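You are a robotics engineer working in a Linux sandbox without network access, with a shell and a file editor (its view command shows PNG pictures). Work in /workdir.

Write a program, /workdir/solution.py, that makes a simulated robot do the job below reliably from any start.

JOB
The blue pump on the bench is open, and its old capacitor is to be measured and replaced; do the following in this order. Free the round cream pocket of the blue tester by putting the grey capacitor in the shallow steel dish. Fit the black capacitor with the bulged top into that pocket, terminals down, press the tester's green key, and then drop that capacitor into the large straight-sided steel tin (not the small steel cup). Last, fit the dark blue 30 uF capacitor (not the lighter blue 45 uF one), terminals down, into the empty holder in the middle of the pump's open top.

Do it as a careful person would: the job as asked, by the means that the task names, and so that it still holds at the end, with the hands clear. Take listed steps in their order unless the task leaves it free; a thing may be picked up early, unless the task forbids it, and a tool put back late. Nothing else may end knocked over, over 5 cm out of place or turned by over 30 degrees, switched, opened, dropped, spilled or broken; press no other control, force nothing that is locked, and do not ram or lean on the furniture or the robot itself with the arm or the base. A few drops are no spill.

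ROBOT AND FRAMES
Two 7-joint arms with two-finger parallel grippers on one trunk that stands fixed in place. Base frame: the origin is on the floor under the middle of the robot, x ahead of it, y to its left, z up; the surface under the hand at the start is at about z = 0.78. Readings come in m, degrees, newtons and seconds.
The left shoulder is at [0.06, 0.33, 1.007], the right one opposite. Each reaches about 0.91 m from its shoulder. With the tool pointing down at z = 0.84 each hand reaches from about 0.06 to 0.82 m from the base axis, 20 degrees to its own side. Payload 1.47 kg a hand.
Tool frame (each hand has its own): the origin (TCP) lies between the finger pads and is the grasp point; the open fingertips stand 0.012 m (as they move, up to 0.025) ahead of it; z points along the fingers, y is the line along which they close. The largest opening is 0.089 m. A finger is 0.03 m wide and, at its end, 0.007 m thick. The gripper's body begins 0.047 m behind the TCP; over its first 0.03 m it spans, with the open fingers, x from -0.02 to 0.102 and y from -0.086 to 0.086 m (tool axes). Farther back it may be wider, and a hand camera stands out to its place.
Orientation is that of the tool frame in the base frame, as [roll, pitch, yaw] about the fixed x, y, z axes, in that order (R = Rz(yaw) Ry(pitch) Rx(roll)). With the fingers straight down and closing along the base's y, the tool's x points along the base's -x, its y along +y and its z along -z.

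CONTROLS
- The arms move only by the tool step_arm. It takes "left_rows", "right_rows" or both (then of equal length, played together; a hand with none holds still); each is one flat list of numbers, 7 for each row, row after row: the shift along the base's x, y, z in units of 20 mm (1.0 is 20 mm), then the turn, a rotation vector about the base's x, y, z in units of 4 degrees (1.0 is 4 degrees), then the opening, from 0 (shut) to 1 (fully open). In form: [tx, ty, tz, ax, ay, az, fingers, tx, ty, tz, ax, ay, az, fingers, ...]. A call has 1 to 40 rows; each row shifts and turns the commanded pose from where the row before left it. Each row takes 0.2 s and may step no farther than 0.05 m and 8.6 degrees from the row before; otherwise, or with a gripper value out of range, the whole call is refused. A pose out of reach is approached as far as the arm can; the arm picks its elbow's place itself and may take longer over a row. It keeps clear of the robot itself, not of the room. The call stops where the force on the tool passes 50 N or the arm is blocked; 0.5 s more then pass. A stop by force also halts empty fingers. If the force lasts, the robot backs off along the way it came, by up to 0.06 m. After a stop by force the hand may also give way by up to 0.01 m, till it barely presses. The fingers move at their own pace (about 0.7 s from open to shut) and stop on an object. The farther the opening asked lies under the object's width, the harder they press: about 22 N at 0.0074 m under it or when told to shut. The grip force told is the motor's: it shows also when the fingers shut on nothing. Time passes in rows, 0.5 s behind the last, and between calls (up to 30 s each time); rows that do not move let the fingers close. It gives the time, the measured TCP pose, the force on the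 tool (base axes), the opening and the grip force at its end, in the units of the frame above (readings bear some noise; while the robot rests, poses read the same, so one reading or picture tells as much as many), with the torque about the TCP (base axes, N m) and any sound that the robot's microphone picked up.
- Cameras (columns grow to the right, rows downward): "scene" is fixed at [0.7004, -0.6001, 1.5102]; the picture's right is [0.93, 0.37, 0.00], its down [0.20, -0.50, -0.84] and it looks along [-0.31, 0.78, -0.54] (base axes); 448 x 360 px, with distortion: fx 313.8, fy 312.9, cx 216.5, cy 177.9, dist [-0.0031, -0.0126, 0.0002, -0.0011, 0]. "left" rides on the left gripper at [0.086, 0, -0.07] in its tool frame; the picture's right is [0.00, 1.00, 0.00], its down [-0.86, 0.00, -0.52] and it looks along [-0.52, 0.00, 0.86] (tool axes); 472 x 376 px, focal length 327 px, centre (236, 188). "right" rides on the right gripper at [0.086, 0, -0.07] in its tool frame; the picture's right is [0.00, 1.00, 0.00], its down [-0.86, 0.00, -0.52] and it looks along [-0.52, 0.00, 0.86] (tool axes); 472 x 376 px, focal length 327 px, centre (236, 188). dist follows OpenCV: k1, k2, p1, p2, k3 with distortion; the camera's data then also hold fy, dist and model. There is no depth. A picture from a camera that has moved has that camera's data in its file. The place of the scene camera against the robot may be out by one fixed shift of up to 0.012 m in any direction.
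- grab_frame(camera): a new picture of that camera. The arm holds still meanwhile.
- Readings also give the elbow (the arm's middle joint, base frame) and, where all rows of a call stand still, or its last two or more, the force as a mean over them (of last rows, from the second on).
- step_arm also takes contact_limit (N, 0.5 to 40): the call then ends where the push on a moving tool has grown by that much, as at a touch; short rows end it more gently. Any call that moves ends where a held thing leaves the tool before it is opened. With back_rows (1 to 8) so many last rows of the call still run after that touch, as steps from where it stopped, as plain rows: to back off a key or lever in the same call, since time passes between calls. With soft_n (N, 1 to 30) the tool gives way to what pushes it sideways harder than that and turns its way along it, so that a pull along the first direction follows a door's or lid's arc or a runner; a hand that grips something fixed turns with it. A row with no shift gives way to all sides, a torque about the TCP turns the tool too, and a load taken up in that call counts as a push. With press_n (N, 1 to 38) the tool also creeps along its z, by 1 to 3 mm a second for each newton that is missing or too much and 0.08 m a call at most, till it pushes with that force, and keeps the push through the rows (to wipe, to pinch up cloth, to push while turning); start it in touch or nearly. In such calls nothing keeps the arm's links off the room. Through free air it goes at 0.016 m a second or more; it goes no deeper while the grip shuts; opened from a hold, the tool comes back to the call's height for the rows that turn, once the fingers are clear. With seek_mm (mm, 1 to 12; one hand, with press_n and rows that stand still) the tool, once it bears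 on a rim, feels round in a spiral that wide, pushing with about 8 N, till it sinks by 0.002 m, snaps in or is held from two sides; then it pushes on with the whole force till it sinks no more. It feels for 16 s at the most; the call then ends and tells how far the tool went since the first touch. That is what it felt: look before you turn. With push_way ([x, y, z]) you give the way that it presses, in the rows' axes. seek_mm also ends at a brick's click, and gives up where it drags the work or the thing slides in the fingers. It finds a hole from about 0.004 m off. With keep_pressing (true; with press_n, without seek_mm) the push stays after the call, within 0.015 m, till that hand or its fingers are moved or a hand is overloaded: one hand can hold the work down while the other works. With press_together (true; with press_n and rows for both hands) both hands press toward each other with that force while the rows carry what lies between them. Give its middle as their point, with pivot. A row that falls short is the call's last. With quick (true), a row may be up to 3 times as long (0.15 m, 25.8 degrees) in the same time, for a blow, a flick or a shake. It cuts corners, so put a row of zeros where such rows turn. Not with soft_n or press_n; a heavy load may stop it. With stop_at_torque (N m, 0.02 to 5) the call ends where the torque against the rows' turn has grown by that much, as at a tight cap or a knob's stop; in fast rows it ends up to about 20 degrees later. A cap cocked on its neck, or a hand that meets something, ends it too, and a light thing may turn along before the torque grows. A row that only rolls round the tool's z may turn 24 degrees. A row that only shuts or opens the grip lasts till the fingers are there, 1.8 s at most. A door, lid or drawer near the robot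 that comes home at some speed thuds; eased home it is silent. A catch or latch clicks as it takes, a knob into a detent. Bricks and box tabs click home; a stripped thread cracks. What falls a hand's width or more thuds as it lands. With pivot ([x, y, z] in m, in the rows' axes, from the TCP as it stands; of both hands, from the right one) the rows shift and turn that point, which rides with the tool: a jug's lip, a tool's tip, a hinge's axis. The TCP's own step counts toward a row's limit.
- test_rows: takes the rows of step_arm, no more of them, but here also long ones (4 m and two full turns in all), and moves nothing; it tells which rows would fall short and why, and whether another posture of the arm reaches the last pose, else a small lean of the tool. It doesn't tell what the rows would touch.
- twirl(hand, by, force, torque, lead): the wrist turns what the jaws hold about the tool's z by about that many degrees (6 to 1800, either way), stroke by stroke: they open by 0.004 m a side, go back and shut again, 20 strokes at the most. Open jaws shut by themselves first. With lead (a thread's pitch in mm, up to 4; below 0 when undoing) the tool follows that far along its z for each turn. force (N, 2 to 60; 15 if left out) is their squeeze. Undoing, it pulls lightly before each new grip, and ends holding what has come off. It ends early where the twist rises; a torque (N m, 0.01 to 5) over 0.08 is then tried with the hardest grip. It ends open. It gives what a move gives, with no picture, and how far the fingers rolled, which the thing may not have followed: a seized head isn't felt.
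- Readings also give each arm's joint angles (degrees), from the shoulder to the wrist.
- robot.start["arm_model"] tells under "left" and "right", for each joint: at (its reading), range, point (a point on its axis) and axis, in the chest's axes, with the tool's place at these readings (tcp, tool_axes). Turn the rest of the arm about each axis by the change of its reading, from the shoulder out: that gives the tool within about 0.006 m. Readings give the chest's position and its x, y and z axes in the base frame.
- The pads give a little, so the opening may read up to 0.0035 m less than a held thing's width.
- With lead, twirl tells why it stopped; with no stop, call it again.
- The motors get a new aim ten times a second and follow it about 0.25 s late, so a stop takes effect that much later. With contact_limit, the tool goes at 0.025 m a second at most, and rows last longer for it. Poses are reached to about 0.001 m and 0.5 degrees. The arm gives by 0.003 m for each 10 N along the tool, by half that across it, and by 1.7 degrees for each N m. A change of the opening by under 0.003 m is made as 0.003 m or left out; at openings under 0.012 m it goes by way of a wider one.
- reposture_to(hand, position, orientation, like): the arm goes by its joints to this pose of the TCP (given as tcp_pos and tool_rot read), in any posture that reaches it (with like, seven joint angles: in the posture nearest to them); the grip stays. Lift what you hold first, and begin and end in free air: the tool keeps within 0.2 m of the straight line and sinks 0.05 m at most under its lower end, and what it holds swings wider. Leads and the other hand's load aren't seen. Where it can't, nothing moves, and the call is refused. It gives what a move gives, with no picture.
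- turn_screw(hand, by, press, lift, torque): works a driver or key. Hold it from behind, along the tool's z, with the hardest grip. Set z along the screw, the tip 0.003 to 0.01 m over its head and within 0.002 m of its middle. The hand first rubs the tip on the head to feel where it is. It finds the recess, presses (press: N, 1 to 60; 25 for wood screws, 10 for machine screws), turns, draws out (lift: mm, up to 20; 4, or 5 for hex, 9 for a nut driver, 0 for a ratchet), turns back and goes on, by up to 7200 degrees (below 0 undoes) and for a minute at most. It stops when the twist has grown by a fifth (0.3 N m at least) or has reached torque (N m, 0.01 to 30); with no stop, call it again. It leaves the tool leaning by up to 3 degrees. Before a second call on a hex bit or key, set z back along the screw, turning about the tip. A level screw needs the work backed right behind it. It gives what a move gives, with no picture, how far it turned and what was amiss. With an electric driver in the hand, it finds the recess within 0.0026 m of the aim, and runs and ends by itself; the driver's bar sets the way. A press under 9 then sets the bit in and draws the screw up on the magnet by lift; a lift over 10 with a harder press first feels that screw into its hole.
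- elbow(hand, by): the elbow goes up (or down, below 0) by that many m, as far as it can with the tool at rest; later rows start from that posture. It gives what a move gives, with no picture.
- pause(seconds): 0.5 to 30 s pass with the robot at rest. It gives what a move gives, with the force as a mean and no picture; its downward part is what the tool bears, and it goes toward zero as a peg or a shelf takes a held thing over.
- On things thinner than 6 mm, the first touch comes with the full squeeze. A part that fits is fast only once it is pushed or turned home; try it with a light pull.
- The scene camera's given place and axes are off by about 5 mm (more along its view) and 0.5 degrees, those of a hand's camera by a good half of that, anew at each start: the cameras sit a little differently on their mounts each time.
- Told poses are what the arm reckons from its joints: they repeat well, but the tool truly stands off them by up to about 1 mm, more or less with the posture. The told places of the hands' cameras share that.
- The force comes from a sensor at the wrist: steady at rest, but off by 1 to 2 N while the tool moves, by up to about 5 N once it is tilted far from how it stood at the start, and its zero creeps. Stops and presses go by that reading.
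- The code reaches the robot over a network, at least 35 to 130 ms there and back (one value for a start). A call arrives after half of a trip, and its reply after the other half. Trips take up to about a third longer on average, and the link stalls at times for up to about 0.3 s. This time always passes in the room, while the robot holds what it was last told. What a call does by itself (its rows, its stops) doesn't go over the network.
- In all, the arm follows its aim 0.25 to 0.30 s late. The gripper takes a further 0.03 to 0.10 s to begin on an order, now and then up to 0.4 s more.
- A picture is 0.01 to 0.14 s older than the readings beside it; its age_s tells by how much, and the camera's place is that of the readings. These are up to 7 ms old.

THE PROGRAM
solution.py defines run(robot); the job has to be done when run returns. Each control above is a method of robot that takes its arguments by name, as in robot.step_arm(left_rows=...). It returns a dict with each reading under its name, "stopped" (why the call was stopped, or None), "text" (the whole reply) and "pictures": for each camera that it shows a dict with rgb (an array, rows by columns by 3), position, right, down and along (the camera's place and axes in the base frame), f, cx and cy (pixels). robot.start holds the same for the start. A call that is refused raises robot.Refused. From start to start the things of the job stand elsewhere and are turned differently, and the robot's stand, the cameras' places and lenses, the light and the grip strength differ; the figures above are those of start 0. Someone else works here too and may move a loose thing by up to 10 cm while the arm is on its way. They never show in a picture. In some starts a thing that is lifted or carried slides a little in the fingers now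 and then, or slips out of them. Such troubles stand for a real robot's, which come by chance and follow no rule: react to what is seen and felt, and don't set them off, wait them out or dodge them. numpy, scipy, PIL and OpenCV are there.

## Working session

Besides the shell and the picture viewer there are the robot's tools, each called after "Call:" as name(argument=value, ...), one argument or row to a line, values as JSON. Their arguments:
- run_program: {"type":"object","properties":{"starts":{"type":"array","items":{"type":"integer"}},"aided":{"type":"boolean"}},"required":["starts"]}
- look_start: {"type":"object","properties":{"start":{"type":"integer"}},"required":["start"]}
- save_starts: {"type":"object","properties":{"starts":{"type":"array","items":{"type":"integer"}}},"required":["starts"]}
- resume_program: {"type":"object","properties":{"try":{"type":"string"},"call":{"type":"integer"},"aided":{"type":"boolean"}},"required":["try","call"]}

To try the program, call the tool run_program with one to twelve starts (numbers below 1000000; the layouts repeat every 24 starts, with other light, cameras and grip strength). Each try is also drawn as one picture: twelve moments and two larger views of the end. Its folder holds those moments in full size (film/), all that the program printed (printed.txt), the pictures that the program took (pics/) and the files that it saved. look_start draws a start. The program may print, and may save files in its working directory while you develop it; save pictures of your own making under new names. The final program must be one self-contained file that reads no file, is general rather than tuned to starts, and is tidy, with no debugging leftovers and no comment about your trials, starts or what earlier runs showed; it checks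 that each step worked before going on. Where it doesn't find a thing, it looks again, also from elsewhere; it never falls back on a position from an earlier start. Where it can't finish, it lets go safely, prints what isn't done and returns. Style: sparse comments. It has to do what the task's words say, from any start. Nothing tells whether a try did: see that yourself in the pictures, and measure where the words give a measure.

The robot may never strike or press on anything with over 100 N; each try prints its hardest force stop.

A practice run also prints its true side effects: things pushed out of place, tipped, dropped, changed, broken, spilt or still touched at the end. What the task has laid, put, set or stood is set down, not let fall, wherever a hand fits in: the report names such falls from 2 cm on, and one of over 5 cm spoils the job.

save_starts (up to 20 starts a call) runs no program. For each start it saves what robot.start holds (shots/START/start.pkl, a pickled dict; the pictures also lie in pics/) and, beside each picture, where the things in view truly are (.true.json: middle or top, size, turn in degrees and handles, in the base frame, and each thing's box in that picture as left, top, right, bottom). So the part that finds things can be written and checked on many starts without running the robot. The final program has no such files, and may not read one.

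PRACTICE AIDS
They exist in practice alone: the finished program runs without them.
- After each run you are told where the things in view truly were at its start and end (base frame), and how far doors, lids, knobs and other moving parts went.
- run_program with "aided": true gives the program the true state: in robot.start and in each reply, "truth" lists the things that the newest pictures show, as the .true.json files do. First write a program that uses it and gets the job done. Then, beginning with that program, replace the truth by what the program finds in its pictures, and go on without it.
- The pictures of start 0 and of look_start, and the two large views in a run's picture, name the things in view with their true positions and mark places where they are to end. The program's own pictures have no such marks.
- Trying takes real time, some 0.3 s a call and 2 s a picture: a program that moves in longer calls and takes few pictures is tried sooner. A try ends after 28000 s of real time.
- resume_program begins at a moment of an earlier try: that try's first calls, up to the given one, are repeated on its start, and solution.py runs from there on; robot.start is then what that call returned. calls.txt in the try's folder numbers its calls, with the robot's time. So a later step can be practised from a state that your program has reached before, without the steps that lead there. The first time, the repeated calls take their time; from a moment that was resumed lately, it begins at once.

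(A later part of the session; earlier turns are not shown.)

```bash
cd /workdir; cat src/c_eyes.py
```

```text
# ------------------------------------------------------------------- seeing

CAMERA_PLACE = np.array([0.086, 0, -0.07])
CAMERA_AXES = np.array([[0, 1, 0], [-0.8557, 0, -0.5175], [-0.5175, 0, 0.8557]])
CELL = 0.0025  # of the plan views that are searched

# The straight edges of one open finger's outline, in the tool frame.
FINGER_EDGES = np.array([[(15, 52.5, -4), (15, 52.3, 8)], [(15, 50.5, 10.4), (15, 47, 10.3)],
                         [(11, 44.4, 9.7), (-11, 44.4, 9.7)], [(-14.3, 44.4, 7), (-13.4, 44.4, -16)]]) / 1000
PADS = np.array([(x, y, z) for x in (-3, 0, 3) for y in (-44.4, 44.4) for z in (-10, -6, -2)]) / 1000
# Radius and height of the circles that each round thing shows from above.
CIRCLES = {
    "key": [(0.012, KEY_TOP)],
    "pocket": [(0.0234, 0.835), (0.034, 0.835)],
    "holder": [(0.0217, 1.094), (0.0244, 1.094), (0.0655, 1.095), (0.0773, 1.0925)],
    "dish": [(0.0752, 0.822), (0.063, 0.794)],
    "tin": [(0.0597, 0.8693), (0.058, 0.782)],
}
# Radius and height along each capacitor, from its terminals up.
CAN = [(0.0185, 0), (0.0202, 0.003), (0.0202, 0.007), (0.02, 0.082)]
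PROFILES = {"grey": CAN + [(0.017, 0.085)], "blue": CAN + [(0.017, 0.085)],
            "black": CAN + [(0.014, 0.0865), (0.008, 0.089), (0.002, 0.09)]}
# Heights at which a capacitor may come to rest: the bench, the dish or pocket, the tester, the holder, the pump.
LEVELS = (BENCH_Z, 0.8, 0.83, 1.049, 1.09)


def ramp(value, low, high):
    return np.clip((value - low) / (high - low), 0, 1)


def circle(radius, z, count=48):
    """Points on a level circle, and its direction there."""
    angles = np.linspace(0, 2 * np.pi, count, endpoint=False)
    return radius * heading(angles) + z * UP, heading(angles + np.pi / 2)


def circles_outline(circles):
    points, tangents = np.hstack([circle(*c) for c in circles])
    return lambda eye: (points, tangents)


def finger_outline(eye):
    edges = np.vstack([FINGER_EDGES, FINGER_EDGES * (1, -1, 1)])
    ways = edges[:, 1] - edges[:, 0]
    return np.vstack([edges[:, 0] + t * ways for t in np.linspace(0, 1, 8)]), np.tile(ways, (8, 1))


def capacitor_outline(name):
    skin = np.vstack([circle(*ring)[0] for ring in PROFILES[name]])
    creases = np.hstack([circle(*CAN[-1], 24)] + [circle(*PROFILES[name][-1], 72)] * (name != "black"))

    def outline(eye):
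        along = unit(skin.mean(0) - eye)
        side = unit(np.cross(along, (0.36, 0.8, 0.48)))
        local = (skin - eye) @ np.array([side, np.cross(along, side), along]).T
        flat = local[:, :2] / local[:, 2:]
        hull = cv2.convexHull(flat.astype(np.float32), returnPoints=False)[:, 0]
        hull = np.append(hull, hull[0])
        run = np.append(0, np.cumsum(np.linalg.norm(np.diff(flat[hull], axis=0), axis=1)))
        index, part = np.divmod(np.interp(np.arange(80) / 80 * run[-1], run, np.arange(len(hull))), 1)
        corners, ways = skin[hull], np.diff(skin[hull], axis=0)
        index = index.astype(int)
        border = np.array([corners[index] + part[:, None] * ways[index], ways[index]])
        return np.hstack([border, creases]) if along[2] < -0.6 else border

    return outline


def freedom(shifts, turns=(), pivot=(0, 0, 0)):
    """The likely errors of a pose, as rows of a shift and a turn about its origin."""
    return np.array([(*shift, 0, 0, 0) for shift in shifts] + [(*np.cross(pivot, turn), *turn) for turn in turns])


def align(views, outline, turn, shift, errors, reaches):
    """Move a shape till its outline lies on the pictures' edges; also tell how much of it then has one."""
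    total = np.zeros(len(errors))
    for reach in reaches:
        found = []
        for view in views:
            points, tangents = outline(turn.T @ (view.place - shift))
            levers = points @ turn.T
            seen, slope, miss, strength = view.edges(levers + shift, tangents @ turn.T, reach)
            found.append(np.c_[slope, np.cross(levers, slope), miss, strength][seen])
        found = np.vstack(found)
        in_sight = min(len(found) / len(points) / 0.6, 1)
        if in_sight < 0.3:
            return turn, shift, 0.0
        rows, miss, strength = found[:, :6] @ errors.T, found[:, 6], found[:, 7]
        step = np.zeros(len(errors))
        for scale in reach * np.array([1, 0.5, 0.25, 0.25]):
            weighted = rows.T * strength / (scale ** 2 + (miss - rows @ step) ** 2) / 3
            step = np.linalg.solve(weighted @ rows + np.eye(len(errors)), weighted @ miss - total)
        total += step
        twist = step @ errors
        turn, shift = Rotation.from_rotvec(twist[3:]).as_matrix() @ turn, shift + twist[:3]
    return turn, shift, in_sight * np.mean(strength * np.exp(-0.5 * (miss - rows @ step) ** 2))


def edge_field(image):
    """The gradient squared as a complex number, so that both senses of an edge count alike."""
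    gradient = (cv2.Sobel(image, -1, 1, 0) + 1j * cv2.Sobel(image, -1, 0, 1)) / 8
    return np.atleast_3d(gradient ** 2).sum(2)


def correlate(image, kernel):
    return cv2.filter2D(np.float32(image), -1, np.float32(kernel), borderType=cv2.BORDER_CONSTANT)


class Camera:
    """A hand's camera; its true seat and its colour cast are learnt from how it shows the open fingers."""

    def __init__(self):
        self.place, self.axes = CAMERA_PLACE, CAMERA_AXES
        self.fingers, self.casts = [], []

    def calibrate(self, picture):
        view = View(picture, Camera(), np.zeros(3), np.eye(3))
        dark = np.percentile(view.sample(view.lab[..., 0], view.project(PADS)), 35)
        self.fingers.append(np.minimum(view.lab[..., :1], dark + 25))
        view.lab = np.mean(self.fingers, 0)
        errors = freedom(0.003 * np.eye(3), 0.003 * np.eye(3), CAMERA_PLACE)
        guesses = 0.0045 * np.mgrid[-2:3, -2:3, -2:3].reshape(3, -1).T
        fits = [align([view], finger_outline, np.eye(3), guess, errors, (14, 8, 4, 2)) for guess in guesses]
        _, shift, _ = max(fits, key=lambda fit: fit[2])
        turn, shift, _ = align([view], finger_outline, np.eye(3), shift, errors, (5, 3, 2, 2))
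        self.place, self.axes = turn.T @ (CAMERA_PLACE - shift), CAMERA_AXES @ turn
        self.casts.append(np.median(view.sample(view.log, view.project(PADS @ turn.T + shift)), 0))


class View:
    """One picture of a hand's camera, taken with the tool at a known pose."""

    def __init__(self, picture, camera, tcp, tool):
        self.camera, self.tcp, self.tool = camera, tcp, tool
        self.focal, self.centre = picture["f"], np.array([picture["cx"], picture["cy"]]) - 0.5
        rgb = cv2.GaussianBlur(np.float32(picture["rgb"]), (0, 0), 0.8)
        self.lab = cv2.cvtColor(rgb / 255, cv2.COLOR_RGB2Lab)
        self.log = np.log(rgb + 8)
        self.open = np.zeros(rgb.shape[:2], np.float32)
        self.open[3:-3, 3:-3] = 1
        self.colours = {}

    @property
    def place(self):
        return self.tcp + self.tool @ self.camera.place

    @property
    def axes(self):
        return self.camera.axes @ self.tool.T

    def project(self, points):
        local = (points - self.place) @ self.axes.T
        return self.focal * local[..., :2] / np.maximum(local[..., 2:], 0.01) + self.centre

    def sample(self, image, pixels):
        flat = np.float32(pixels).reshape(-1, 1, 2)
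        return cv2.remap(image, flat, None, cv2.INTER_LINEAR).reshape(pixels.shape[:-1] + image.shape[2:]).squeeze()

    def shows(self, cap):
        return self.sample(self.open, self.project(cap.point(np.linspace(0, cap.length, 8)))).min() > 0.9

    def cover(self, points):
        """Leave out of account what lies behind the hull of these points."""
        cv2.fillConvexPoly(self.open, cv2.convexHull(np.int32(self.project(points))), 0)

    def cover_fingers(self, opening):
        half, tip = opening / 2, finger_tip(opening)
        for side in (-1, 1):
            corners = [(x, side * (half + out), tip - back) for x in (-0.016, 0.016)
                       for out, back in ((-0.001, 0), (0.009, 0), (-0.001, 0.05), (0.028, 0.05))]
            self.cover(self.tcp + np.array(corners) @ self.tool.T)

    def colour(self, name):
        """How well each pixel suits a thing's colour, from 0 to 1."""
        if not self.colours:
            red, green, blue = np.moveaxis(self.log - np.mean(self.camera.casts, 0), 2, 0)
            red, blue, light = red - green, blue - green, green - np.median(green[self.open > 0])
            self.colours = {
                "key": ramp(-red - blue, 0.5, 1.0),
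                # Only the dark blue capacitor earns the second part; the first allows for glare on it.
                "blue": 0.45 * ramp(blue + 0.75 * red, 0.05, 0.15) * ramp(blue, 0.1, 0.2) + 0.55 * ramp(blue, 0.58, 0.66),
                "black": ramp(np.hypot(red + 0.04, blue - 0.06), 0.1, 0.05) * ramp(light, 0.2, -0.05),
                "grey": ramp(np.hypot(red + 0.04, blue - 0.045), 0.07, 0.03) * ramp(abs(light - 0.2), 0.5, 0.3),
            }
        return self.colours[name]

    def edges(self, points, tangents, reach):
        """For each point of an outline: whether it is in sight, how it moves across the outline in the
        picture as it shifts, how many pixels away the likeliest edge lies, and how clear that is."""
        pixels = self.project(points)
        across = unit(self.project(points + 1e-4 * unit(tangents)) - pixels + 1e-9) @ [[0, 1], [-1, 0]]
        slope = ((self.project(points[:, None] + 1e-4 * np.eye(3)) - pixels[:, None]) @ across[..., None])[..., 0] / 1e-4
        offsets = np.arange(-reach - 1, reach + 1.1, 0.5)
        strip = np.atleast_3d(self.sample(self.lab, pixels[:, None] + offsets[:, None] * across[:, None]))
        change = np.linalg.norm(strip[:, 2:] - strip[:, :-2], axis=2)
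        before, peak, after, offsets = change[:, :-2], change[:, 1:-1], change[:, 2:], offsets[2:-2]
        strength = peak / (peak + 2) * ((peak >= before) & (peak >= after))
        best = np.arange(len(points)), (np.sqrt(peak) * strength * np.exp(-(offsets / reach) ** 2)).argmax(1)
        miss = offsets + 0.25 * (before - after) / np.minimum(before - 2 * peak + after, -1e-3)
        return self.sample(self.open, pixels) > 0.9, slope, miss[best], strength[best]

    def plan(self, image, corner, size, z):
        """The picture laid on a level plane: rows run along y and columns along x."""
        lens = np.array([[self.focal, 0, self.centre[0]], [0, self.focal, self.centre[1]], [0, 0, 1]])
        to_pixels = lens @ self.axes @ np.array([(CELL, 0, 0), (0, CELL, 0), at_height(corner, z) - self.place]).T
        blur = max(0.6 * CELL * self.focal / max(self.place[2] - z, 0.1), 0.5)
        plan = cv2.warpPerspective(cv2.GaussianBlur(image, (0, 0), blur), to_pixels, (size, size),
                                   flags=cv2.INTER_LINEAR | cv2.WARP_INVERSE_MAP, borderMode=cv2.BORDER_REPLICATE)
        cells = np.arange(size)
        plan[to_pixels[2, 0] * cells + to_pixels[2, 1] * cells[:, None] + to_pixels[2, 2] < 0.05] = 0
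        return plan


class Search:
    """Matches flat shapes against several views, over a square of the bench."""

    def __init__(self, views, centre, reach, colour=None):
        self.views, self.reach, self.colour = views, reach, colour
        self.half = int((reach + 0.08) / CELL)
        self.corner = centre[:2] - self.half * CELL
        self.layers = {}

    def layer(self, view, z):
        def plan(image):
            return view.plan(image, self.corner, 2 * self.half + 1, z)

        if (view, z) not in self.layers:
            field, seen = edge_field(plan(view.lab)), np.float32(plan(view.open) > 0.97)
            tint = seen * plan(view.colour(self.colour)) if self.colour else None
            self.layers[view, z] = seen, seen * field / (np.abs(field) + 2), tint
        return self.layers[view, z]

    def scores(self, shapes):
        """A map of how well shapes with a common middle match; each is a mask and its height."""
        total, weight = 0, 0.3
        for view in self.views:
            score = 0
            for mask, z in shapes:
                seen, field, tint = self.layer(view, z)
                kernel = edge_field(cv2.GaussianBlur(mask, (0, 0), 0.6))
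                kernel /= np.abs(kernel).sum()
                score += correlate(field.real, kernel.real) + correlate(field.imag, kernel.imag)
                weight += cv2.blur(seen, (len(mask) - 14,) * 2) / len(shapes)
                if self.colour:
                    border = cv2.dilate(mask, np.ones((7, 7))) - mask
                    score += correlate(tint, mask / mask.sum() - 0.7 * border / border.sum())
            total += cv2.dilate(score / len(shapes), np.ones((3, 3)))
        return cv2.GaussianBlur(total / weight, (0, 0), 1)

    def best(self, shapes, count):
        """The best places for the shapes, each after its score."""
        scores = self.scores(shapes)
        cells = np.argwhere(scores == cv2.dilate(scores, np.ones((15, 15))))
        cells = cells[np.linalg.norm(cells - self.half, axis=1) * CELL <= self.reach]
        cells = cells[np.argsort(-scores[tuple(cells.T)])[:count]]
        return [(scores[tuple(cell)], self.corner + CELL * cell[::-1]) for cell in cells]


def flat_shape(radius, length=0.0, yaw=0.0):
    """The mask of a disc or, with a length, of a bar."""
    half = int(max(radius, length / 2) / CELL) + 7
    y, x = CELL * np.mgrid[-half:half + 1, -half:half + 1]
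    depth = radius - np.hypot(x, y)
    if length:
        along, across = x * np.cos(yaw) + y * np.sin(yaw), y * np.cos(yaw) - x * np.sin(yaw)
        depth = np.minimum(radius - np.abs(across), length / 2 - np.abs(along))
    return np.float32(ramp(depth, -CELL / 2, CELL / 2))


def fit_round(views, name, place, reaches=(9, 5, 3, 2, 2)):
    _, shift, support = align(views, circles_outline(CIRCLES[name]), np.eye(3), at_height(place, 0),
                              freedom(0.01 * np.eye(3)[:2]), reaches)
    return shift[:2], support


def search_round(views, name, centre, reach):
    """Where a round thing stands within reach of the centre, or None."""
    colour, enough = ("key", 0.8) if name == "key" else (None, 0.38)
    search = Search(views, centre, reach, colour)
    fits = [(score, *fit_round(views, name, place, (4, 3, 2, 2)))
            for score, place in search.best([(flat_shape(radius), z) for radius, z in CIRCLES[name]], 3)]
    fits = [fit for fit in fits if fit[0] > enough and fit[2] > 0.46]
    return max(fits, key=lambda fit: fit[0] + fit[2])[1] if fits else None


def body_colour(view, cap):
    """How well the pixels that would show the capacitor's upper part suit it."""
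    points = np.vstack([circle(0.013, z, 12)[0] for z in (0.035, 0.05, 0.065, 0.075)])
    pixels = view.project(points @ cap.axes.T + cap.foot)
    return view.sample(view.colour(cap.name), pixels)[view.sample(view.open, pixels) > 0.9]


def fit_capacitor(views, cap, errors=None, reaches=(9, 5, 3, 2, 2)):
    """Refine a guess; the marks tell how well the outline and the colour agree."""
    if errors is None:
        height, pitch, swivel = {1: (0.001, 0.02, 0.02), 0: (0.002, 0.05, 0.15)}.get(cap.axis[2], (0.004, 0.15, 0.15))
        errors = freedom(np.diag([0.01, 0.01, height]), [[pitch], [swivel]] * cap.axes.T[:2], cap.middle - cap.foot)
    turn, foot, support = align(views, capacitor_outline(cap.name), cap.axes, cap.foot, errors, reaches)
    cap = Capacitor(cap.name, foot, turn[:, 2])
    colour = np.concatenate([body_colour(view, cap) for view in views])
    return cap, support, colour.sum() / (len(colour) + 1)


def refit_capacitor(views, cap):
    """The same from several guesses round a close one, since neighbouring edges can trap a fit."""
    guesses = [cap] + [cap.moved(np.eye(3), shift) for shift in 0.002 * heading(np.arange(4) * np.pi / 2)]
    fits = [fit_capacitor(views, guess, reaches=(4, 3, 2, 2)) for guess in guesses]
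    return max(fit_capacitor(views, cap), *fits, key=lambda fit: fit[1])


def bright_end_first(views, cap):
    """Turn a lying capacitor end for end if need be: its terminal end bears a bright band."""
    def light(view, end):
        facing = circle(CAP_RADIUS, 0)[0] @ cap.axes.T
        facing = facing[facing @ unit(view.place - cap.middle) > 0.4 * CAP_RADIUS]
        return max(np.median(view.sample(view.lab[..., 0], view.project(end.point(height) + facing)))
                   for height in (0.003, 0.005, 0.007))

    ends = cap, Capacitor(cap.name, cap.point(cap.length), -cap.axis)
    return max(ends, key=lambda end: sum(light(view, end) for view in views))


def search_capacitor(views, name, centre, reach, levels=(BENCH_Z,), fallen=False):
    """Poses that the capacitor may have, the likeliest first, each with its marks."""
    search, length = Search(views, centre, reach, name), CAP_LENGTH[name]
    standing = [(score, Capacitor(name, at_height(xy, level), UP)) for level in levels
                for score, xy in search.best([(flat_shape(CAP_RADIUS), level + 0.082)], 2)]
    guesses = [cap for _, cap in sorted(standing, key=lambda guess: -guess[0])[:6]]
    if fallen:
        lying = [(score, at_height(xy, level + CAP_RADIUS), yaw) for level in levels for yaw in np.arange(12) * np.pi / 12
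                 for score, xy in search.best([(flat_shape(CAP_RADIUS, length, yaw), level + CAP_RADIUS)], 2)]
        for _, middle, yaw in sorted(lying, key=lambda guess: -guess[0])[:8]:
            for pitch in np.radians([0, 180, 22, 158, 50, 130]):
                axis = np.cos(pitch) * heading(yaw) + np.sin(pitch) * UP
                guesses.append(Capacitor(name, middle - length / 2 * axis + 0.03 * np.sin(pitch) * UP, axis))
    fits = [(refit_capacitor if guess.upright else fit_capacitor)(views, guess) for guess in guesses]
    return sorted(fits, key=lambda fit: -fit[1] - 0.7 * fit[2])


def fit_load(view, load):
    """Where the held capacitor sits between the pads now; it may have slid down or swivelled."""
    held, (x, y, z) = load.moved(view.tool, view.tcp), view.tool.T
    fits = []
    for slide in np.arange(-2, 7) * 0.007:
        guess = held.moved(np.eye(3), -slide * UP)
        loose = 2.5 if slide else 1.0
        errors = freedom([0.0015 * loose * x, 0.0015 * loose * z, 0.0003 * y, 0.003 * UP], [0.02 * loose * y],
                         view.tcp - guess.foot)
        cap, support, _ = fit_capacitor([view], guess, errors)
        fits.append((support + 0.03 * (slide == 0), cap))
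    support, cap = max(fits, key=lambda fit: fit[0])
    return cap.moved(view.tool.T, -view.tool.T @ view.tcp), support
```

```bash
cd /workdir; cat src/d_arm.py src/e_plan.py
```

```text
# --------------------------------------------------------------------- arms

class Arm:
    """One arm of the robot: its latest readings, and the pose it was last told to take."""

    def __init__(self, robot, hand, bench):
        self.robot, self.hand, self.bench = robot, hand, bench
        self.model = Kinematics(robot.start, hand)
        self.camera = Camera()
        self.load = None  # the held capacitor, in the tool frame
        self.asked = 1.0
        self.barred = []  # poses that the robot would not take
        self.note(robot.start)
        self.aim, self.aim_axes = self.tcp, self.axes

    @property
    def held(self):
        return self.load.moved(self.axes, self.tcp)

    def note(self, reply):
        self.tcp = np.array(reply[self.hand + "_tcp_pos"])
        self.axes = Rotation.from_euler("xyz", reply[self.hand + "_tool_rot"], degrees=True).as_matrix()
        self.q = np.radians(reply[self.hand + "_joint angles"])
        self.force = np.array(reply[self.hand + "_wrist_force"])
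        self.opening = reply[self.hand + "_opening"]
        self.heard = str(reply.get("heard", ""))

    def order(self, control, tcp, axes, may_stop=False, **arguments):
        """Give one order, make sure that the load is still there, and tell whether the order was cut short."""
        reply = control(**arguments)
        self.note(reply)
        stopped = reply["stopped"]
        short = "out of reach" in reply["text"] and np.linalg.norm(self.tcp - tcp) > 0.002
        elsewhere = stopped or short or "press_n" in arguments
        self.aim, self.aim_axes = (self.tcp, self.axes) if elsewhere else (tcp, axes)
        if self.load and (self.opening < 0.038 or "left the" in str(stopped)):
            self.note(self.robot.pause(seconds=2))
            if self.opening < 0.03:
                name, self.load = self.load.name, None
                self.bench.lose(name, self.tcp)
                self.move(self.aim, opening=NARROW_OPENING, may_stop=True)
                raise Retry(f"the {name} capacitor slipped out of the fingers")
        if short:
            self.barred.append((tcp, axes))
            raise Retry("a move fell short")
        if stopped and not may_stop:
            raise Retry(f"a move was cut short: {stopped}")
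        return bool(stopped)

    def swing(self, q, splits=3):
        """Move by the joints; a move that is refused is made in halves."""
        (tcp,), (axes,), _, _ = self.model.forward(q[None])
        turn = Rotation.from_matrix(axes).as_euler("xyz", degrees=True)
        try:
            self.order(self.robot.reposture_to, tcp, axes, hand=self.hand, position=tcp.tolist(),
                       orientation=turn.tolist(), like=np.degrees(q).tolist())
        except self.robot.Refused:
            if not splits:
                raise
            self.swing((self.q + q) / 2, splits - 1)
            self.swing(q, splits - 1)

    def move(self, tcp, axes=None, opening=None, pace=0.02, rows=2, may_stop=False, **options):
        """Move in a straight line, by at most pace metres a row."""
        if opening is not None:
            self.asked = min(opening / FULL_OPENING, 1.0)
        axes = self.aim_axes if axes is None else axes
        shift = tcp - self.aim
        turn = Rotation.from_matrix(axes @ self.aim_axes.T).as_rotvec(degrees=True)
        rows = int(np.clip(max(np.linalg.norm(shift) / pace, np.linalg.norm(turn) / 5) + 1, rows, 40))
        row = [float(v) for v in (*(shift / 0.02 / rows), *(turn / 4 / rows), self.asked)]
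        return self.order(self.robot.step_arm, tcp, axes, may_stop or bool(options),
                          **{self.hand + "_rows": row * rows}, **options)

    def grip(self, opening):
        self.move(self.aim, opening=opening)

    def look(self, picture=None):
        """Take a picture; it also tells how a held capacitor sits in the fingers now."""
        picture = picture or self.robot.grab_frame(camera=self.hand)["pictures"][self.hand]
        if self.opening > FULL_OPENING - 0.001 and len(self.camera.fingers) < 4:
            self.camera.calibrate(picture)
        view = View(picture, self.camera, self.tcp, self.axes)
        if self.load:
            load, support = fit_load(view, self.load)
            if support > 0.35:
                self.load = load
            ends = np.vstack([circle(CAP_RADIUS + 0.001, z)[0] for z in (0, 0.084)])
            view.cover(self.held.foot + ends @ self.held.axes.T)
        view.cover_fingers(self.opening)
        return view


# ----------------------------------------------------------------- planning

LEVEL_VIEW = np.radians(31)  # the tilt at which the hand's camera looks straight down
TILTS = np.radians([31, 20, 10, 0, 40, 48, 55, 62, 70])
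YAWS = np.radians(np.arange(-180, 180, 15))
NUDGE = 0.04  # the length of a stroke; it rolls a capacitor half as far


@dataclass
class Stance:
    """The tool's axes at one place, and the TCP's stops there from the lowest on."""
    axes: np.ndarray
    stops: list
    cost: float = 0.0
    opening: float = GRASP_OPENING


@dataclass
class Plan:
    """Which arm takes a capacitor, how it is to sit in the fingers, and where it goes; with no load, a nudge."""
    arm: Arm
    load: Capacitor
    stance: Stance
    target: str = None


def angle_between(axes, other):
    return np.arccos(np.clip((np.trace(axes.T @ other) - 1) / 2, -1, 1))


def load_for(name, tilt, height, depth=np.inf):
    """A capacitor in the tool frame, the TCP that high over its terminals, the fingers at most that far past its axis."""
    axis = np.array([np.sin(tilt), 0, -np.cos(tilt)])
    short = max(finger_tip(2 * CAP_RADIUS) * abs(axis[0]) + 0.015 * abs(axis[2]) - depth, 0)
    return Capacitor(name, short * np.sign(tilt) * np.array([-axis[2], 0, axis[0]]) - height * axis, axis)


def grip_height(load):
    return -load.foot @ load.axis


def grip_tilt(load):
    return np.arctan2(load.axis[0], -load.axis[2])


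def can_stand(load):
    return -61 < np.degrees(grip_tilt(load)) < 82


def resting_tilt(load):
    """The tool's tilt that stands the load upright or, failing that, lays it level."""
    tilt = grip_tilt(load)
    return tilt if can_stand(load) else tilt - np.copysign(np.pi / 2, tilt)


def lowest_tip(tilt):
    return np.array([-0.014 * np.sign(tilt), 0, finger_tip(0)])


def way_out(point, way):
    """Stops from a point on along a rising way, the last of them over everything loose."""
    far = max((CARRY_Z + 0.05 - point[2]) / way[2], 0.08)
    return [point + length * way for length in (0, 0.025, 0.06, (0.06 + far) / 2, far)]


class Planner:
    """Chooses arms and stances that are in reach and clear of everything known."""

    def __init__(self, bench, arms):
        self.bench, self.arms = bench, arms
        self.active = arms[0]
        self.homes = []  # places where things were seen to stand on the bench

    def other(self, arm):
        return self.arms[arm is self.arms[0]]

    def rest_posture(self, arm):
        yaw = np.sign(arm.model.shoulder[1]) * np.radians(50)
        spot = at_height(arm.model.shoulder + 0.26 * heading(yaw), 1.3)
        return arm.model.solve(spot, tool_axes(yaw, np.radians(20)))[0][0]

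    def obstacles(self, arm, without=(), floor=BENCH_Z, resting=True):
        found = self.bench.obstacles(without, floor)
        if "holder" not in self.bench.places:  # the pump may stand anywhere
            found.tube(arm.model.shoulder, 2.0, 1.13, 0.2)
        if "pocket" not in self.bench.places:  # and so may the tall things at the back
            found.tube((0, 0), 2.0, 2.0, 0.8)
        other = self.other(arm)
        other.model.add_to(found, self.rest_posture(other) if resting else other.q)
        return found

    def best(self, arm, stances, obstacles, load=None):
        """The cheapest of the stances, or None if the arm can take none of them."""
        if not stances:
            return None
        stops, axes = np.array([stance.stops for stance in stances]), np.array([stance.axes for stance in stances])
        centres, radii, _ = hand_balls(stops, axes[:, None], stances[0].opening, load)
        free = (obstacles.distance(centres) > radii).all((1, 2))
        for tcp, tool in arm.barred:
            free &= (np.linalg.norm(stops - tcp, axis=2).min(1) > 0.035) | ((axes * tool).sum((1, 2)) < 2.8)
        if not free.all():
            return self.best(arm, [stance for stance, keep in zip(stances, free) if keep], obstacles, load)
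        count, each = stops.shape[:2]
        q, reached = arm.model.solve(stops.reshape(-1, 3), np.repeat(axes, each, 0))
        close, far = (room.reshape(count, each).min(1)
                      for room in arm.model.clearance(q, obstacles, stances[0].opening, load))
        q = q.reshape(count, each, 7)
        slack = np.minimum(q - arm.model.limits[:, 0], arm.model.limits[:, 1] - q).min((1, 2))
        cost = (80 * np.maximum(0.035 - far, 0) + 60 * np.maximum(0.012 - close, 0) + 6 * np.maximum(0.3 - slack, 0)
                + 0.5 * np.abs(q[:, :, 4]).max(1) + 0.3 * np.abs(q[:, 0, 6]) + 0.3 * (arm is not self.active))
        fits = (reached.reshape(count, each).all(1) & (np.ptp(q, axis=1).max(1) < 1.2)
                & (close > 0) & (far > 0.006) & (slack > 0.04))
        for stance, more in zip(stances, cost):
            stance.cost += more
        return min((stance for stance, fit in zip(stances, fits) if fit), key=lambda stance: stance.cost, default=None)

    def view_stance(self, arm, point, distance, like=None):
        """A stance that aims the camera at a point, with the tool turned as nearly like the given axes as can be."""
        bearing = arm.model.bearing(point)
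        like = tool_axes(bearing, LEVEL_VIEW) if like is None else like
        yaws = (np.arctan2(like[0, 1], -like[1, 1]), bearing, bearing - 0.8, bearing + 0.8)
        in_the_way = self.bench.obstacles(CAP_LENGTH, 0)
        stances = []
        for axes in [like] + [tool_axes(yaw, tilt) for yaw in yaws for tilt in TILTS]:
            back = -axes @ CAMERA_AXES[2]
            hidden = in_the_way.distance(point + np.arange(0.08, distance, 0.02)[:, None] * back).min() < 0.01
            stances += [Stance(axes, [point + more * distance * back - axes @ CAMERA_PLACE],
                               3 * (angle_between(axes, like) + abs(np.log(more)) + hidden), FULL_OPENING)
                        for more in (1, 0.8, 1.3, 1.7)]
        return self.best(arm, stances, self.obstacles(arm, floor=CARRY_Z - 0.02), arm.load)

    def pick_stance(self, arm, cap, load, like=None):
        obstacles = self.obstacles(arm, [cap.name])
        yaws = YAWS if cap.upright else np.append(YAWS, YAWS + np.radians(7.5))
        for opening in (GRASP_OPENING, NARROW_OPENING):
            stances = []
            for axes in cap.axes @ tool_axes(yaws, grip_tilt(load)):
                grasp, roll = cap.foot - axes @ load.foot, axes[2, 1]
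                if abs(roll) < 0.6 and axes[2, 2] < -0.3:
                    slant = 0 if cap.upright else abs(roll) + 1 + axes[2, 2]
                    cost = 2 * slant + (0 if like is None else angle_between(axes, like))
                    stances.append(Stance(axes, way_out(grasp, unit(UP - roll * axes[:, 1])), cost, opening))
                    if not cap.upright:
                        stances.append(Stance(axes, way_out(grasp, -axes[:, 2]), cost + 1, opening))
            stance = self.best(arm, stances, obstacles)
            if stance:
                stance.cost += opening == NARROW_OPENING
                return stance
        return None

    def put_stance(self, arm, load, target, like=None):
        """Its stops: where the fingers let go, half way up, over the target, and where it can be seen from."""
        shape, place, tilt = ROUNDS[target], self.bench.places[target], resting_tilt(load)
        held, eye = load.moved(tool_axes(0, tilt), 0), tool_axes(0, tilt) @ CAMERA_PLACE
        low = max(shape.floor, shape.rim + 0.018 + held.underside[2]) if target == "tin" else shape.floor
        over = max(shape.rim + 0.035, CARRY_Z + 0.01)
        back = 0
        if target != "spot":
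            sight = held.point(np.array([0, 0.085])) + (CAP_RADIUS, 0, 0) - eye
            shadow = eye[0] + sight[:, 0] * (eye[2] - held.underside[2] + over - shape.rim) / -sight[:, 2]
            back = np.clip(shadow.max() - held.underside[0] + 0.037, 0, 0.2)
        stances = []
        for yaw in arm.model.bearing(place) + YAWS:
            axes = tool_axes(yaw, tilt)
            stops = [at_height(place, z) - load.moved(axes, 0).underside for z in (low, (low + over) / 2, over)]
            stances.append(Stance(axes, stops + [stops[-1] - back * heading(yaw)],
                                  0 if like is None else 0.3 * angle_between(axes, like)))
        return self.best(arm, stances, self.obstacles(arm, [load.name]))

    def key_stance(self, arm):
        stances = []
        for tilt in TILTS:
            for axes in tool_axes(arm.model.bearing(self.bench.places["key"]) + YAWS, tilt):
                touch = at_height(self.bench.places["key"], KEY_TOP) - axes @ lowest_tip(tilt)
                stances.append(Stance(axes, [touch + h * UP for h in (-KEY_TRAVEL, 0.02, 0.06)], abs(tilt - 0.3), 0))
        return self.best(arm, stances, self.obstacles(arm))

    def nudge_stance(self, arm, cap, way):
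        """Shut fingers drawn over the top of a lying capacitor; its stops: the stroke's end, its start, the way out."""
        stances = []
        for tilt in np.radians([0, 25, 45, 60, 72, -25, -45]):
            for axes in tool_axes(arm.model.bearing(cap.middle) + YAWS, tilt):
                for height in (0.042, 0.022, 0.062):
                    start = cap.point(height) + CAP_RADIUS * UP - 0.008 * way - axes @ lowest_tip(tilt)
                    for out in (UP, -axes[:, 2]):
                        stops = [start + NUDGE * way, start] + way_out(start + 0.012 * UP, out)
                        stances.append(Stance(axes, stops, abs(tilt) + 30 * abs(height - 0.042) - out[2] + 1, 0))
        return self.best(arm, stances, self.obstacles(arm, [cap.name]))

    def nudge(self, cap):
        """A stroke that rolls or drags a lying capacitor toward more room."""
        obstacles = self.bench.obstacles([cap.name], cap.underside[2] - 1)
        along = unit(at_height(cap.axis, 0))
        options = []
        for way, worth in ((np.cross(along, UP), 1), (np.cross(UP, along), 1), (along, 0.5), (-along, 0.5)):
            path = cap.point(np.array([0.018, 0.04, 0.065])) + np.arange(0, 0.085, 0.01)[:, None, None] * way
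            gap = np.minimum(obstacles.distance(path).min(1), CAP_RADIUS)
            blocked = np.cumsum(gap[1:] < gap[0] - 0.004) > 0
            room = np.mean([obstacles.distance(path + z * UP).mean(1) for z in (0, 0.06, 0.12)], 0)
            options.append((worth * np.where(blocked, 0, room[1:] - room[0]).max(), way))
        for gain, way in sorted(options, key=lambda option: -option[0]):
            plans = [Plan(arm, None, self.nudge_stance(arm, cap, way)) for arm in self.arms if gain > 0]
            if any(plan.stance for plan in plans):
                return min(plans, key=lambda plan: plan.stance.cost if plan.stance else np.inf)
        return None

    def grips(self, cap, loads):
        """Plans for those of the loads, each given with its own cost, that an arm can take."""
        plans = []
        for arm in self.arms:
            for load, cost in loads:
                stance = self.pick_stance(arm, cap, load)
                if stance:
                    stance.cost += cost
                    plans.append(Plan(arm, load, stance))
        return plans

    def upright_grips(self, cap, target):
        """Grips as deep as the sockets on the way allow."""
        height = 0.077 if target == "holder" or cap.foot[2] > 1 else 0.068
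        return self.grips(cap, [(load_for(cap.name, tilt, height), 1.5 * abs(tilt - LEVEL_VIEW)) for tilt in TILTS])

    def fallen_grips(self, cap, depth):
        tilts = np.radians([-134, -112, -90, -70, -52, -42, -25, 0, 25, 45, 55, 64, 74, 90, 112, 134])
        return self.grips(cap, [(load_for(cap.name, tilt, height, depth), 25 * abs(height - 0.05))
                                for tilt in tilts for height in (0.075, 0.064, 0.043, 0.022, 0.011)])

    def cheapest(self, plans, target):
        best, least = None, np.inf
        for plan in sorted(plans, key=lambda plan: plan.stance.cost):
            put = plan.stance.cost < least and self.put_stance(plan.arm, plan.load, target)
            if put and plan.stance.cost + put.cost < least:
                best, least = Plan(plan.arm, plan.load, plan.stance, target), plan.stance.cost + put.cost
        return best

    def free_spots(self, name, near):
        """Roomy places on the part of the bench where things were seen to stand."""
        hull = cv2.convexHull(np.float32(self.homes))
        low, high = np.min(self.homes, 0), np.max(self.homes, 0)
        spots = np.array([(x, y, 0.8) for x in np.arange(low[0], high[0], 0.015) for y in np.arange(low[1], high[1], 0.015)
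                          if cv2.pointPolygonTest(hull, (float(x), float(y)), False) > 0])
        obstacles = self.bench.obstacles([name], 0)
        room = np.minimum(obstacles.distance(spots), obstacles.distance(spots + 0.15 * UP))
        worth = np.minimum(room, 0.09) - 0.1 * np.linalg.norm(spots[:, :2] - near[:2], axis=1)
        worth[room < 0.045] = -np.inf
        for _ in range(10):
            if np.isfinite(worth.max()):
                spot = spots[worth.argmax()]
                worth[np.linalg.norm(spots - spot, axis=1) < 0.045] = -np.inf
                yield spot[:2]

    def by_a_spot(self, plans, name, near, target=None):
        """The best of the grips that can set the capacitor down at a free spot, from which the target is in reach."""
        for spot in self.free_spots(name, near) if plans else ():
            self.bench.places["spot"] = spot
            plan = self.cheapest(plans, "spot")
            standing = Capacitor(name, at_height(spot, BENCH_Z), UP)
            if plan and (target is None or self.cheapest(self.upright_grips(standing, target), target)):
                return plan
        return None

    def spot_for(self, arm, target=None):
        return self.by_a_spot([Plan(arm, arm.load, Stance(arm.axes, []))], arm.load.name, arm.tcp, target)

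    def plan(self, cap, target):
        """Straight to the target if possible; else to stand it up, to lay it in the open, or at least to nudge it."""
        if cap.upright:
            plans = self.upright_grips(cap, target)
            if plan := self.cheapest(plans, target) or self.by_a_spot(plans, cap.name, cap.foot, target):
                return plan
        for depth in (0.015, 0.009):
            plans = self.fallen_grips(cap, depth)
            standing, level = ([plan for plan in plans if can_stand(plan.load) == up] for up in (True, False))
            kinds = (level, standing) if target == "dish" else (standing, level)
            for kind in kinds[:1] if target in SOCKETS else kinds:
                if plan := self.cheapest([plan for plan in kind if resting_tilt(plan.load) > -0.01], target):
                    return plan
            for kind in kinds:
                if plan := self.by_a_spot(kind, cap.name, cap.foot, target if kind is standing else None):
                    return plan
        return None if cap.upright else self.nudge(cap)
```

```bash
cd /workdir; cat src/f_job.py
```

```text
# ------------------------------------------------------------------ the job

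ATTEMPTS = 20
LOOSE_GRIP = 0.097  # held this far from its terminals, a capacitor dangles by its upper edge


class Job:
    def __init__(self, robot):
        self.robot = robot
        self.bench = Bench()
        self.arms = [Arm(robot, hand, self.bench) for hand in ("left", "right")]
        self.planner = Planner(self.bench, self.arms)
        self.misses = []  # places where a capacitor was thought to be, but was not

    # ---- getting about

    def lift_clear(self, arm, obstacles):
        centres, radii, close = hand_balls(arm.tcp, arm.axes, arm.opening, arm.load)
        heights = np.arange(0, 0.2, 0.01)
        room = (obstacles.distance(centres[:close] + heights[:, None, None] * UP) - radii[:close]).min(1)
        if room[0] < 0.01 < room.max():
            arm.move(arm.aim + heights[np.argmax(room > min(0.025, room.max() - 0.001))] * UP, pace=0.015)

    def travel(self, arm, goal):
        """Take the arm to a posture, over everything loose and round everything tall."""
        obstacles = self.planner.obstacles(arm, floor=CARRY_Z - 0.02, resting=False)
        self.lift_clear(arm, obstacles)
        stops = arm.model.route(arm.q, goal, obstacles, arm.opening, arm.load)
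        if stops is None:
            rest = self.planner.rest_posture(arm)
            legs = [arm.model.route(a, b, obstacles, arm.opening, arm.load) for a, b in ((arm.q, rest), (rest, goal))]
            if None in legs:
                raise Retry("there is no clear way")
            stops = legs[0] + legs[1]
        try:
            for stop in stops:
                count = int(np.abs(stop - arm.q).max() / np.radians(75)) + 1
                for posture in np.linspace(arm.q, stop, count + 1)[1:]:
                    arm.swing(posture)
        except self.robot.Refused as why:
            (tcp,), (axes,), _, _ = arm.model.forward(goal[None])
            arm.barred.append((tcp, axes))
            raise Retry(f"the robot refuses the way: {why}")

    def rest(self, arm):
        goal = self.planner.rest_posture(arm)
        if np.abs(arm.q - goal).max() > 0.3:
            self.travel(arm, goal)

    def take(self, arm, stance):
        """Go to the last stop of a stance, with the other arm out of the way."""
        if stance is None:
            raise Retry("the place is out of reach")
        self.rest(self.planner.other(arm))
        self.planner.active = arm
        self.travel(arm, arm.model.solve(stance.stops[-1], stance.axes)[0][0])

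    # ---- finding things

    def look_at(self, point, distance, like=None, arms=None):
        arms = arms or [arm for arm in self.arms if arm.load] or self.arms
        options = [(self.planner.view_stance(arm, point, distance, like), arm) for arm in arms]
        stance, arm = min(options, key=lambda option: option[0].cost if option[0] else np.inf)
        self.take(arm, stance)
        if not arm.load and arm.asked < 1:
            arm.grip(FULL_OPENING)
        return arm.look()

    def tour(self, near, z):
        """Views of a place, then of its surroundings, then of all that is in reach."""
        around = near + 0.2 * heading(np.radians([180, 60, -60, 120, -120, 0]))[:, :2]
        far = 0.85 * heading(np.radians([0, 22, -22, 44, -44]))[:, :2]
        close = 0.52 * heading(np.radians([0, 35, -35, 70, -70]))[:, :2]
        for spot in (near, *around, *far, *close):
            try:
                yield self.look_at(at_height(spot, z), 0.42 if z < 1 else 0.3), spot
            except Retry as why:
                print(f"no view from here: {why}")

    def find_round(self, name, near, reach, views=()):
        place = search_round(views, name, near, reach) if views else None
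        if place is None:
            for view, spot in self.tour(near, CIRCLES[name][0][1]):
                place = search_round([view], name, *((near, reach) if name == "pocket" else (spot, 0.3)))
                if place is not None:
                    break
            else:
                raise GiveUp(f"the {name} cannot be found")
        self.bench.places[name] = place

    def candidates(self, views, name, near, reach, colour_needed, **options):
        """The distinct poses that the pictures bear out and that lie outside all other things."""
        obstacles, found = self.bench.obstacles([name]), []
        for view in views if name == "grey" else ():
            view.cover(self.bench.meter())  # its dial looks much like the grey capacitor
        for cap, support, colour in search_capacitor(views, name, near, reach, **options):
            if (support > 0.45 and colour > colour_needed and obstacles.distance(cap.middle) > 0.009
                    and all(np.linalg.norm(cap.middle[:2] - other.middle[:2]) > 0.03 for other in found)):
                found.append(cap)
        return found

    def look_closer(self, guess):
        """The capacitor near a guess, as two close views bear it out; or None."""
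        name = guess.name
        search = dict(levels=[level for level in LEVELS if abs(level - guess.underside[2]) < 0.08], fallen=True)
        views = [self.look_at(guess.middle, 0.25)]
        for near in self.candidates(views, name, guess.middle, 0.05, 0.25, **search)[:1]:
            arm, side = self.planner.active, near.axes[:, 0]
            inward = np.copysign(0.08, side @ (arm.model.shoulder - near.middle)) * side
            views.append(self.look_at(near.middle + inward, 0.25, arm.axes, [arm]))
            for cap in self.candidates(views, name, near.middle, 0.04, 0.4, **search)[:1]:
                return refit_capacitor(views, bright_end_first(views, cap) if cap.axis[2] < 0.5 else cap)[0]
        return None

    def find_capacitor(self, name):
        """Look for a capacitor that may stand or lie anywhere."""
        def doubtful(cap):
            return sum(np.linalg.norm(cap.middle - miss) < 0.04 for miss in self.misses) > 1

        for _ in range(2):
            for view, spot in self.tour(self.bench.lost[name], 0.8):
                self.refresh(view, but=name)
                for guess in self.candidates([view], name, spot, 0.24, 0.25, levels=LEVELS, fallen=True)[:3]:
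                    try:
                        cap = self.look_closer(guess)
                        if cap and not doubtful(cap):
                            return self.bench.note(cap)
                    except Retry as why:
                        print(f"no closer view: {why}")
            self.misses.clear()
        raise GiveUp(f"the {name} capacitor cannot be found")

    def track(self, view, name):
        """Note where the picture shows a round thing, at or near its known place; tell whether it does."""
        place, support = fit_round([view], name, self.bench.places[name])
        if support < 0.46:
            place = search_round([view], name, self.bench.places[name], 0.13)
        if place is not None:
            self.bench.places[name] = place
        return place is not None

    def follow(self, view, cap, needed=0.42):
        """The capacitor as the picture shows it, at or near its known place; or None."""
        seen, support, colour = refit_capacitor([view], cap)
        if support > needed and colour > 0.15:
            return self.bench.note(seen)
        moved = self.candidates([view], cap.name, cap.foot, 0.13, 0.42) if cap.upright else None
        return self.bench.note(moved[0]) if moved else None

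    def refresh(self, view, but=None):
        """Keep up with the loose things in a picture, which may have been moved."""
        def in_view(place):
            return np.abs(view.project(at_height(place, 0.82)) - view.centre).max() < 300

        for name in ("dish", "tin"):
            if name in self.bench.places and in_view(self.bench.places[name]):
                self.track(view, name)
        for cap in list(self.bench.capacitors.values()):
            if cap.name != but and in_view(cap.middle):
                self.follow(view, cap, 0.55)

    def miss(self, cap):
        self.bench.lose(cap.name, cap.middle)
        self.misses.append(cap.middle)

    def confirm(self, view, cap, tolerance):
        seen = self.follow(view, cap)
        if seen is None:
            self.miss(cap)
            raise Retry(f"the {cap.name} capacitor is not where it was")
        if np.linalg.norm(seen.middle - cap.middle) > tolerance:
            raise Retry(f"the {cap.name} capacitor has moved")
        return seen

    def black_in_tin(self, view):
        mouth = np.vstack([circle(0.001 * r, ROUNDS["tin"].rim, r)[0] for r in range(3, 54, 5)])
        pixels = view.project(mouth + at_height(self.bench.places["tin"], 0))
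        return np.mean(view.sample(view.colour("black") * view.open, pixels)) > 0.07

    def survey(self):
        bench = self.bench
        views = [arm.look(self.robot.start["pictures"][arm.hand]) for arm in self.arms]
        self.find_round("key", np.array([0.65, 0.0]), 0.9, views)
        self.find_round("pocket", bench.places["key"], KEY_TO_POCKET + 0.012, views)
        self.find_round("holder", bench.beside_pocket((-0.05, 0.3)), 0.3, views)
        middle = bench.beside_pocket((-0.2, 0.05))
        for name in ("dish", "tin"):
            self.find_round(name, middle, 0.45, views)
        bench.note(Capacitor("grey", at_height(bench.places["pocket"], ROUNDS["pocket"].floor), UP))
        for name in ("black", "blue"):
            bench.lose(name, middle)
            found = self.candidates(views, name, middle, 0.45, 0.45)
            cap = bench.note(found[0]) if found else self.find_capacitor(name)
            self.planner.homes.append(cap.middle[:2])
        self.planner.homes += list(bench.places.values())

    # ---- handling

    def pick(self, plan):
        arm, load, stance = plan.arm, plan.load, plan.stance
        cap = self.bench.capacitors[load.name]
        if cap.upright:
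            view = self.look_at(cap.point(0.06), 0.28, stance.axes, [arm])
            self.refresh(view, but=cap.name)
            cap = self.confirm(view, cap, 0.02)
            stance = self.planner.pick_stance(arm, cap, load, stance.axes)
        self.take(arm, stance)
        view = arm.look()
        seen = self.confirm(view, cap, 0.008) if cap.upright or view.shows(cap) else cap
        axes = Rotation.from_rotvec(np.cross(cap.axis, seen.axis)).as_matrix() @ stance.axes
        stops = stance.stops - stance.stops[0] + seen.foot - axes @ load.foot
        arm.move(stops[2], axes, stance.opening)
        if arm.move(stops[0], contact_limit=6) and np.linalg.norm(arm.tcp - stops[0]) > 0.004:
            self.miss(cap)
            arm.move(stops[-1])
            raise Retry(f"the fingers met something beside the {cap.name} capacitor")
        there, support, _ = refit_capacitor([arm.look()], seen)
        if cap.upright and support > 0.45 and np.linalg.norm(there.middle - seen.middle) > 0.006:
            self.bench.note(there)
            raise Retry(f"the {cap.name} capacitor has moved")
        arm.grip(0)
        self.bench.lose(cap.name, cap.middle)
        if not 0.037 < arm.opening < 0.044:
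            self.miss(cap)
            arm.grip(stance.opening)
            arm.move(stops[-1])
            raise Retry(f"the grasp missed the {cap.name} capacitor")
        arm.load = load
        arm.look()
        arm.move(stops[-1], pace=0.012)

    def nudge(self, plan, cap):
        arm, (end, start, near, *_, away) = plan.arm, plan.stance.stops
        self.rest(self.planner.other(arm))
        arm.grip(0)
        self.take(arm, plan.stance)
        self.bench.lose(cap.name, cap.middle)
        if not arm.move(near, plan.stance.axes, contact_limit=4) and arm.move(start - 0.01 * UP, contact_limit=2):
            arm.move(arm.aim + end - start, pace=0.002, press_n=4, push_way=[0, 0, -1])
        arm.move(arm.tcp + 0.012 * UP)
        arm.move(away + end - start, contact_limit=6)

    def lower(self, arm, target, axes, z, **options):
        """Bring the load's underside to a height over the middle of the target."""
        return arm.move(at_height(self.bench.places[target], z) - arm.load.moved(axes, 0).underside, axes, **options)

    def put(self, arm, target):
        """Set the load down in the target, and tell where it is then."""
        name, shape = arm.load.name, ROUNDS[target]
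        stance = self.planner.put_stance(arm, arm.load, target, arm.axes)
        if stance is None:
            raise Regrip(f"the {target} is out of reach with this grip")
        self.take(arm, stance)
        view, planned = arm.look(), self.bench.places[target]
        if target != "spot" and not self.track(view, target):
            self.find_round(target, planned, 0.15)
            self.take(arm, stance)
        if np.linalg.norm(self.bench.places[target] - planned) > 0.02:
            raise Retry(f"the {target} has moved")

        def upright():
            return tool_axes(np.arctan2(stance.axes[0, 1], -stance.axes[1, 1]), resting_tilt(arm.load))

        self.lower(arm, target, upright(), max(arm.held.underside[2], shape.rim + 0.03))
        self.lower(arm, target, upright(), shape.rim + 0.012, contact_limit=5)
        view, planned = arm.look(), self.bench.places[target]
        if target in ("dish", "tin") and self.track(view, target):
            if np.linalg.norm(self.bench.places[target] - planned) > 0.012:
                raise Retry(f"the {target} has moved")
        if target in SOCKETS and grip_height(arm.load) > LOOSE_GRIP:
            raise Regrip(f"the {name} capacitor has slid too far in the fingers")
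        if arm.held.underside[2] > shape.rim + 0.003:
            self.lower(arm, target, upright(), shape.rim + 0.005, contact_limit=5)
        if target == "tin":
            deep_enough = shape.rim - 0.003
            arm.move(at_height(arm.aim, stance.stops[0][2]), contact_limit=5)
        else:
            deep_enough = shape.floor + 0.012
            arm.move(arm.aim + (shape.floor - 0.02 - arm.held.underside[2]) * UP, contact_limit=5)
        if arm.held.underside[2] > deep_enough:
            arm.look()
        if arm.held.underside[2] > deep_enough and target in SOCKETS:
            arm.move(arm.aim, press_n=8, seek_mm=7, push_way=[0, 0, -1])
            arm.look()
        if arm.held.underside[2] > deep_enough:
            raise Regrip(f"the {name} capacitor does not go down into the {target}")
        cap, arm.load = arm.held, None
        cap = self.bench.note(cap.moved(np.eye(3), (shape.floor - cap.underside[2]) * UP))
        arm.grip(GRASP_OPENING)
        arm.move(at_height(arm.aim, stance.stops[2][2] + 0.01))
        return cap

    def transfer(self, name, target):
        """Bring a capacitor into a round thing and see that it is there, starting over after each mishap."""
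        goal, set_down = target, False
        for _ in range(ATTEMPTS):
            try:
                if not self.planner.active.load:
                    cap = self.bench.capacitors.get(name) or self.find_capacitor(name)
                    inside = self.bench.holds(target, cap)
                    if inside and (set_down or target == "tin"):
                        return
                    plan = self.planner.plan(cap, target)
                    if plan is None and inside:
                        return
                    if plan is None:
                        raise GiveUp(f"the {name} capacitor cannot be grasped where it is")
                    goal, set_down = plan.target, False
                    if plan.load is None:
                        self.nudge(plan, cap)
                        continue
                    self.pick(plan)
                arm = self.planner.active
                cap = self.put(arm, goal)
                set_down = goal == target
                view = arm.look()
                self.refresh(view, but=name)
                if goal == "tin" and self.black_in_tin(view):
                    return self.bench.lose(name, cap.middle)
                self.confirm(view, cap, 0.1)
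            except Retry as why:
                print(why)
                if isinstance(why, Regrip) and self.planner.spot_for(self.planner.active, target):
                    goal = "spot"
        raise GiveUp(f"the {name} capacitor does not get into the {target}")

    def press_key(self):
        options = [(self.planner.key_stance(arm), arm) for arm in self.arms]
        stance, arm = min(options, key=lambda option: option[0].cost if option[0] else np.inf)
        if stance is None:
            raise GiveUp("the key is out of reach")
        if not self.track(self.look_at(at_height(self.bench.places["key"], KEY_TOP), 0.22, stance.axes, [arm]), "key"):
            self.find_round("key", self.bench.places["key"], 0.15)
        stance = self.planner.key_stance(arm)
        arm.grip(0)
        self.take(arm, stance)
        down, near, above = stance.stops
        arm.move(near - 0.01 * UP, stance.axes)
        free = arm.force
        if not arm.move(down - 0.004 * UP, contact_limit=3):
            raise Retry("the fingers missed the key")
        heard = []
        while len(heard) < 16 and "click" not in "".join(heard[:-2]) and np.linalg.norm(arm.aim - arm.tcp) < 0.036:
            push = arm.force - free
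            aside = 0.0004 * (push + 0.45 * push[2] * arm.axes[:, 2])  # keeps the fingers from skidding
            blocked = push[2] > 38 or arm.move(arm.aim + at_height(aside, -0.003), may_stop=True)
            heard.append(arm.heard)
            if blocked:
                break
        if "click" not in "".join(heard):
            arm.move(arm.aim, rows=8, press_n=38, push_way=[0, 0, -1])
            heard.append(arm.heard)
        arm.move(above)
        if "click" not in "".join(heard):
            raise Retry("the key did not click")

    def test(self):
        for _ in range(3):
            try:
                return self.press_key()
            except Retry as why:
                print(why)
        raise GiveUp("the key cannot be pressed")

    def let_go(self):
        """Set down whatever is still held, and take the hands away."""
        arm = self.planner.active
        for _ in range(3):
            try:
                if arm.load and self.planner.spot_for(arm):
                    self.put(arm, "spot")
                if arm.load:
                    arm.move(at_height(arm.aim, BENCH_Z), contact_limit=5)
                    arm.load = None
                    arm.grip(GRASP_OPENING)
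                return self.rest(arm)
            except Retry as why:
                print(why)

    def work(self):
        steps = [("find the things on the bench", self.survey),
                 ("put the grey capacitor in the dish", lambda: self.transfer("grey", "dish")),
                 ("fit the black capacitor into the tester", lambda: self.transfer("black", "pocket")),
                 ("press the green key", self.test),
                 ("drop the black capacitor into the tin", lambda: self.transfer("black", "tin")),
                 ("fit the dark blue capacitor into the pump", lambda: self.transfer("blue", "holder"))]
        try:
            while steps:
                steps[0][1]()
                steps.pop(0)
        except GiveUp as why:
            print(f"Giving up: {why}.")
        self.let_go()
        print("Not done: " + "; ".join(words for words, _ in steps) + "." if steps else "The job is done.")


def run(robot):
    Job(robot).work()
```

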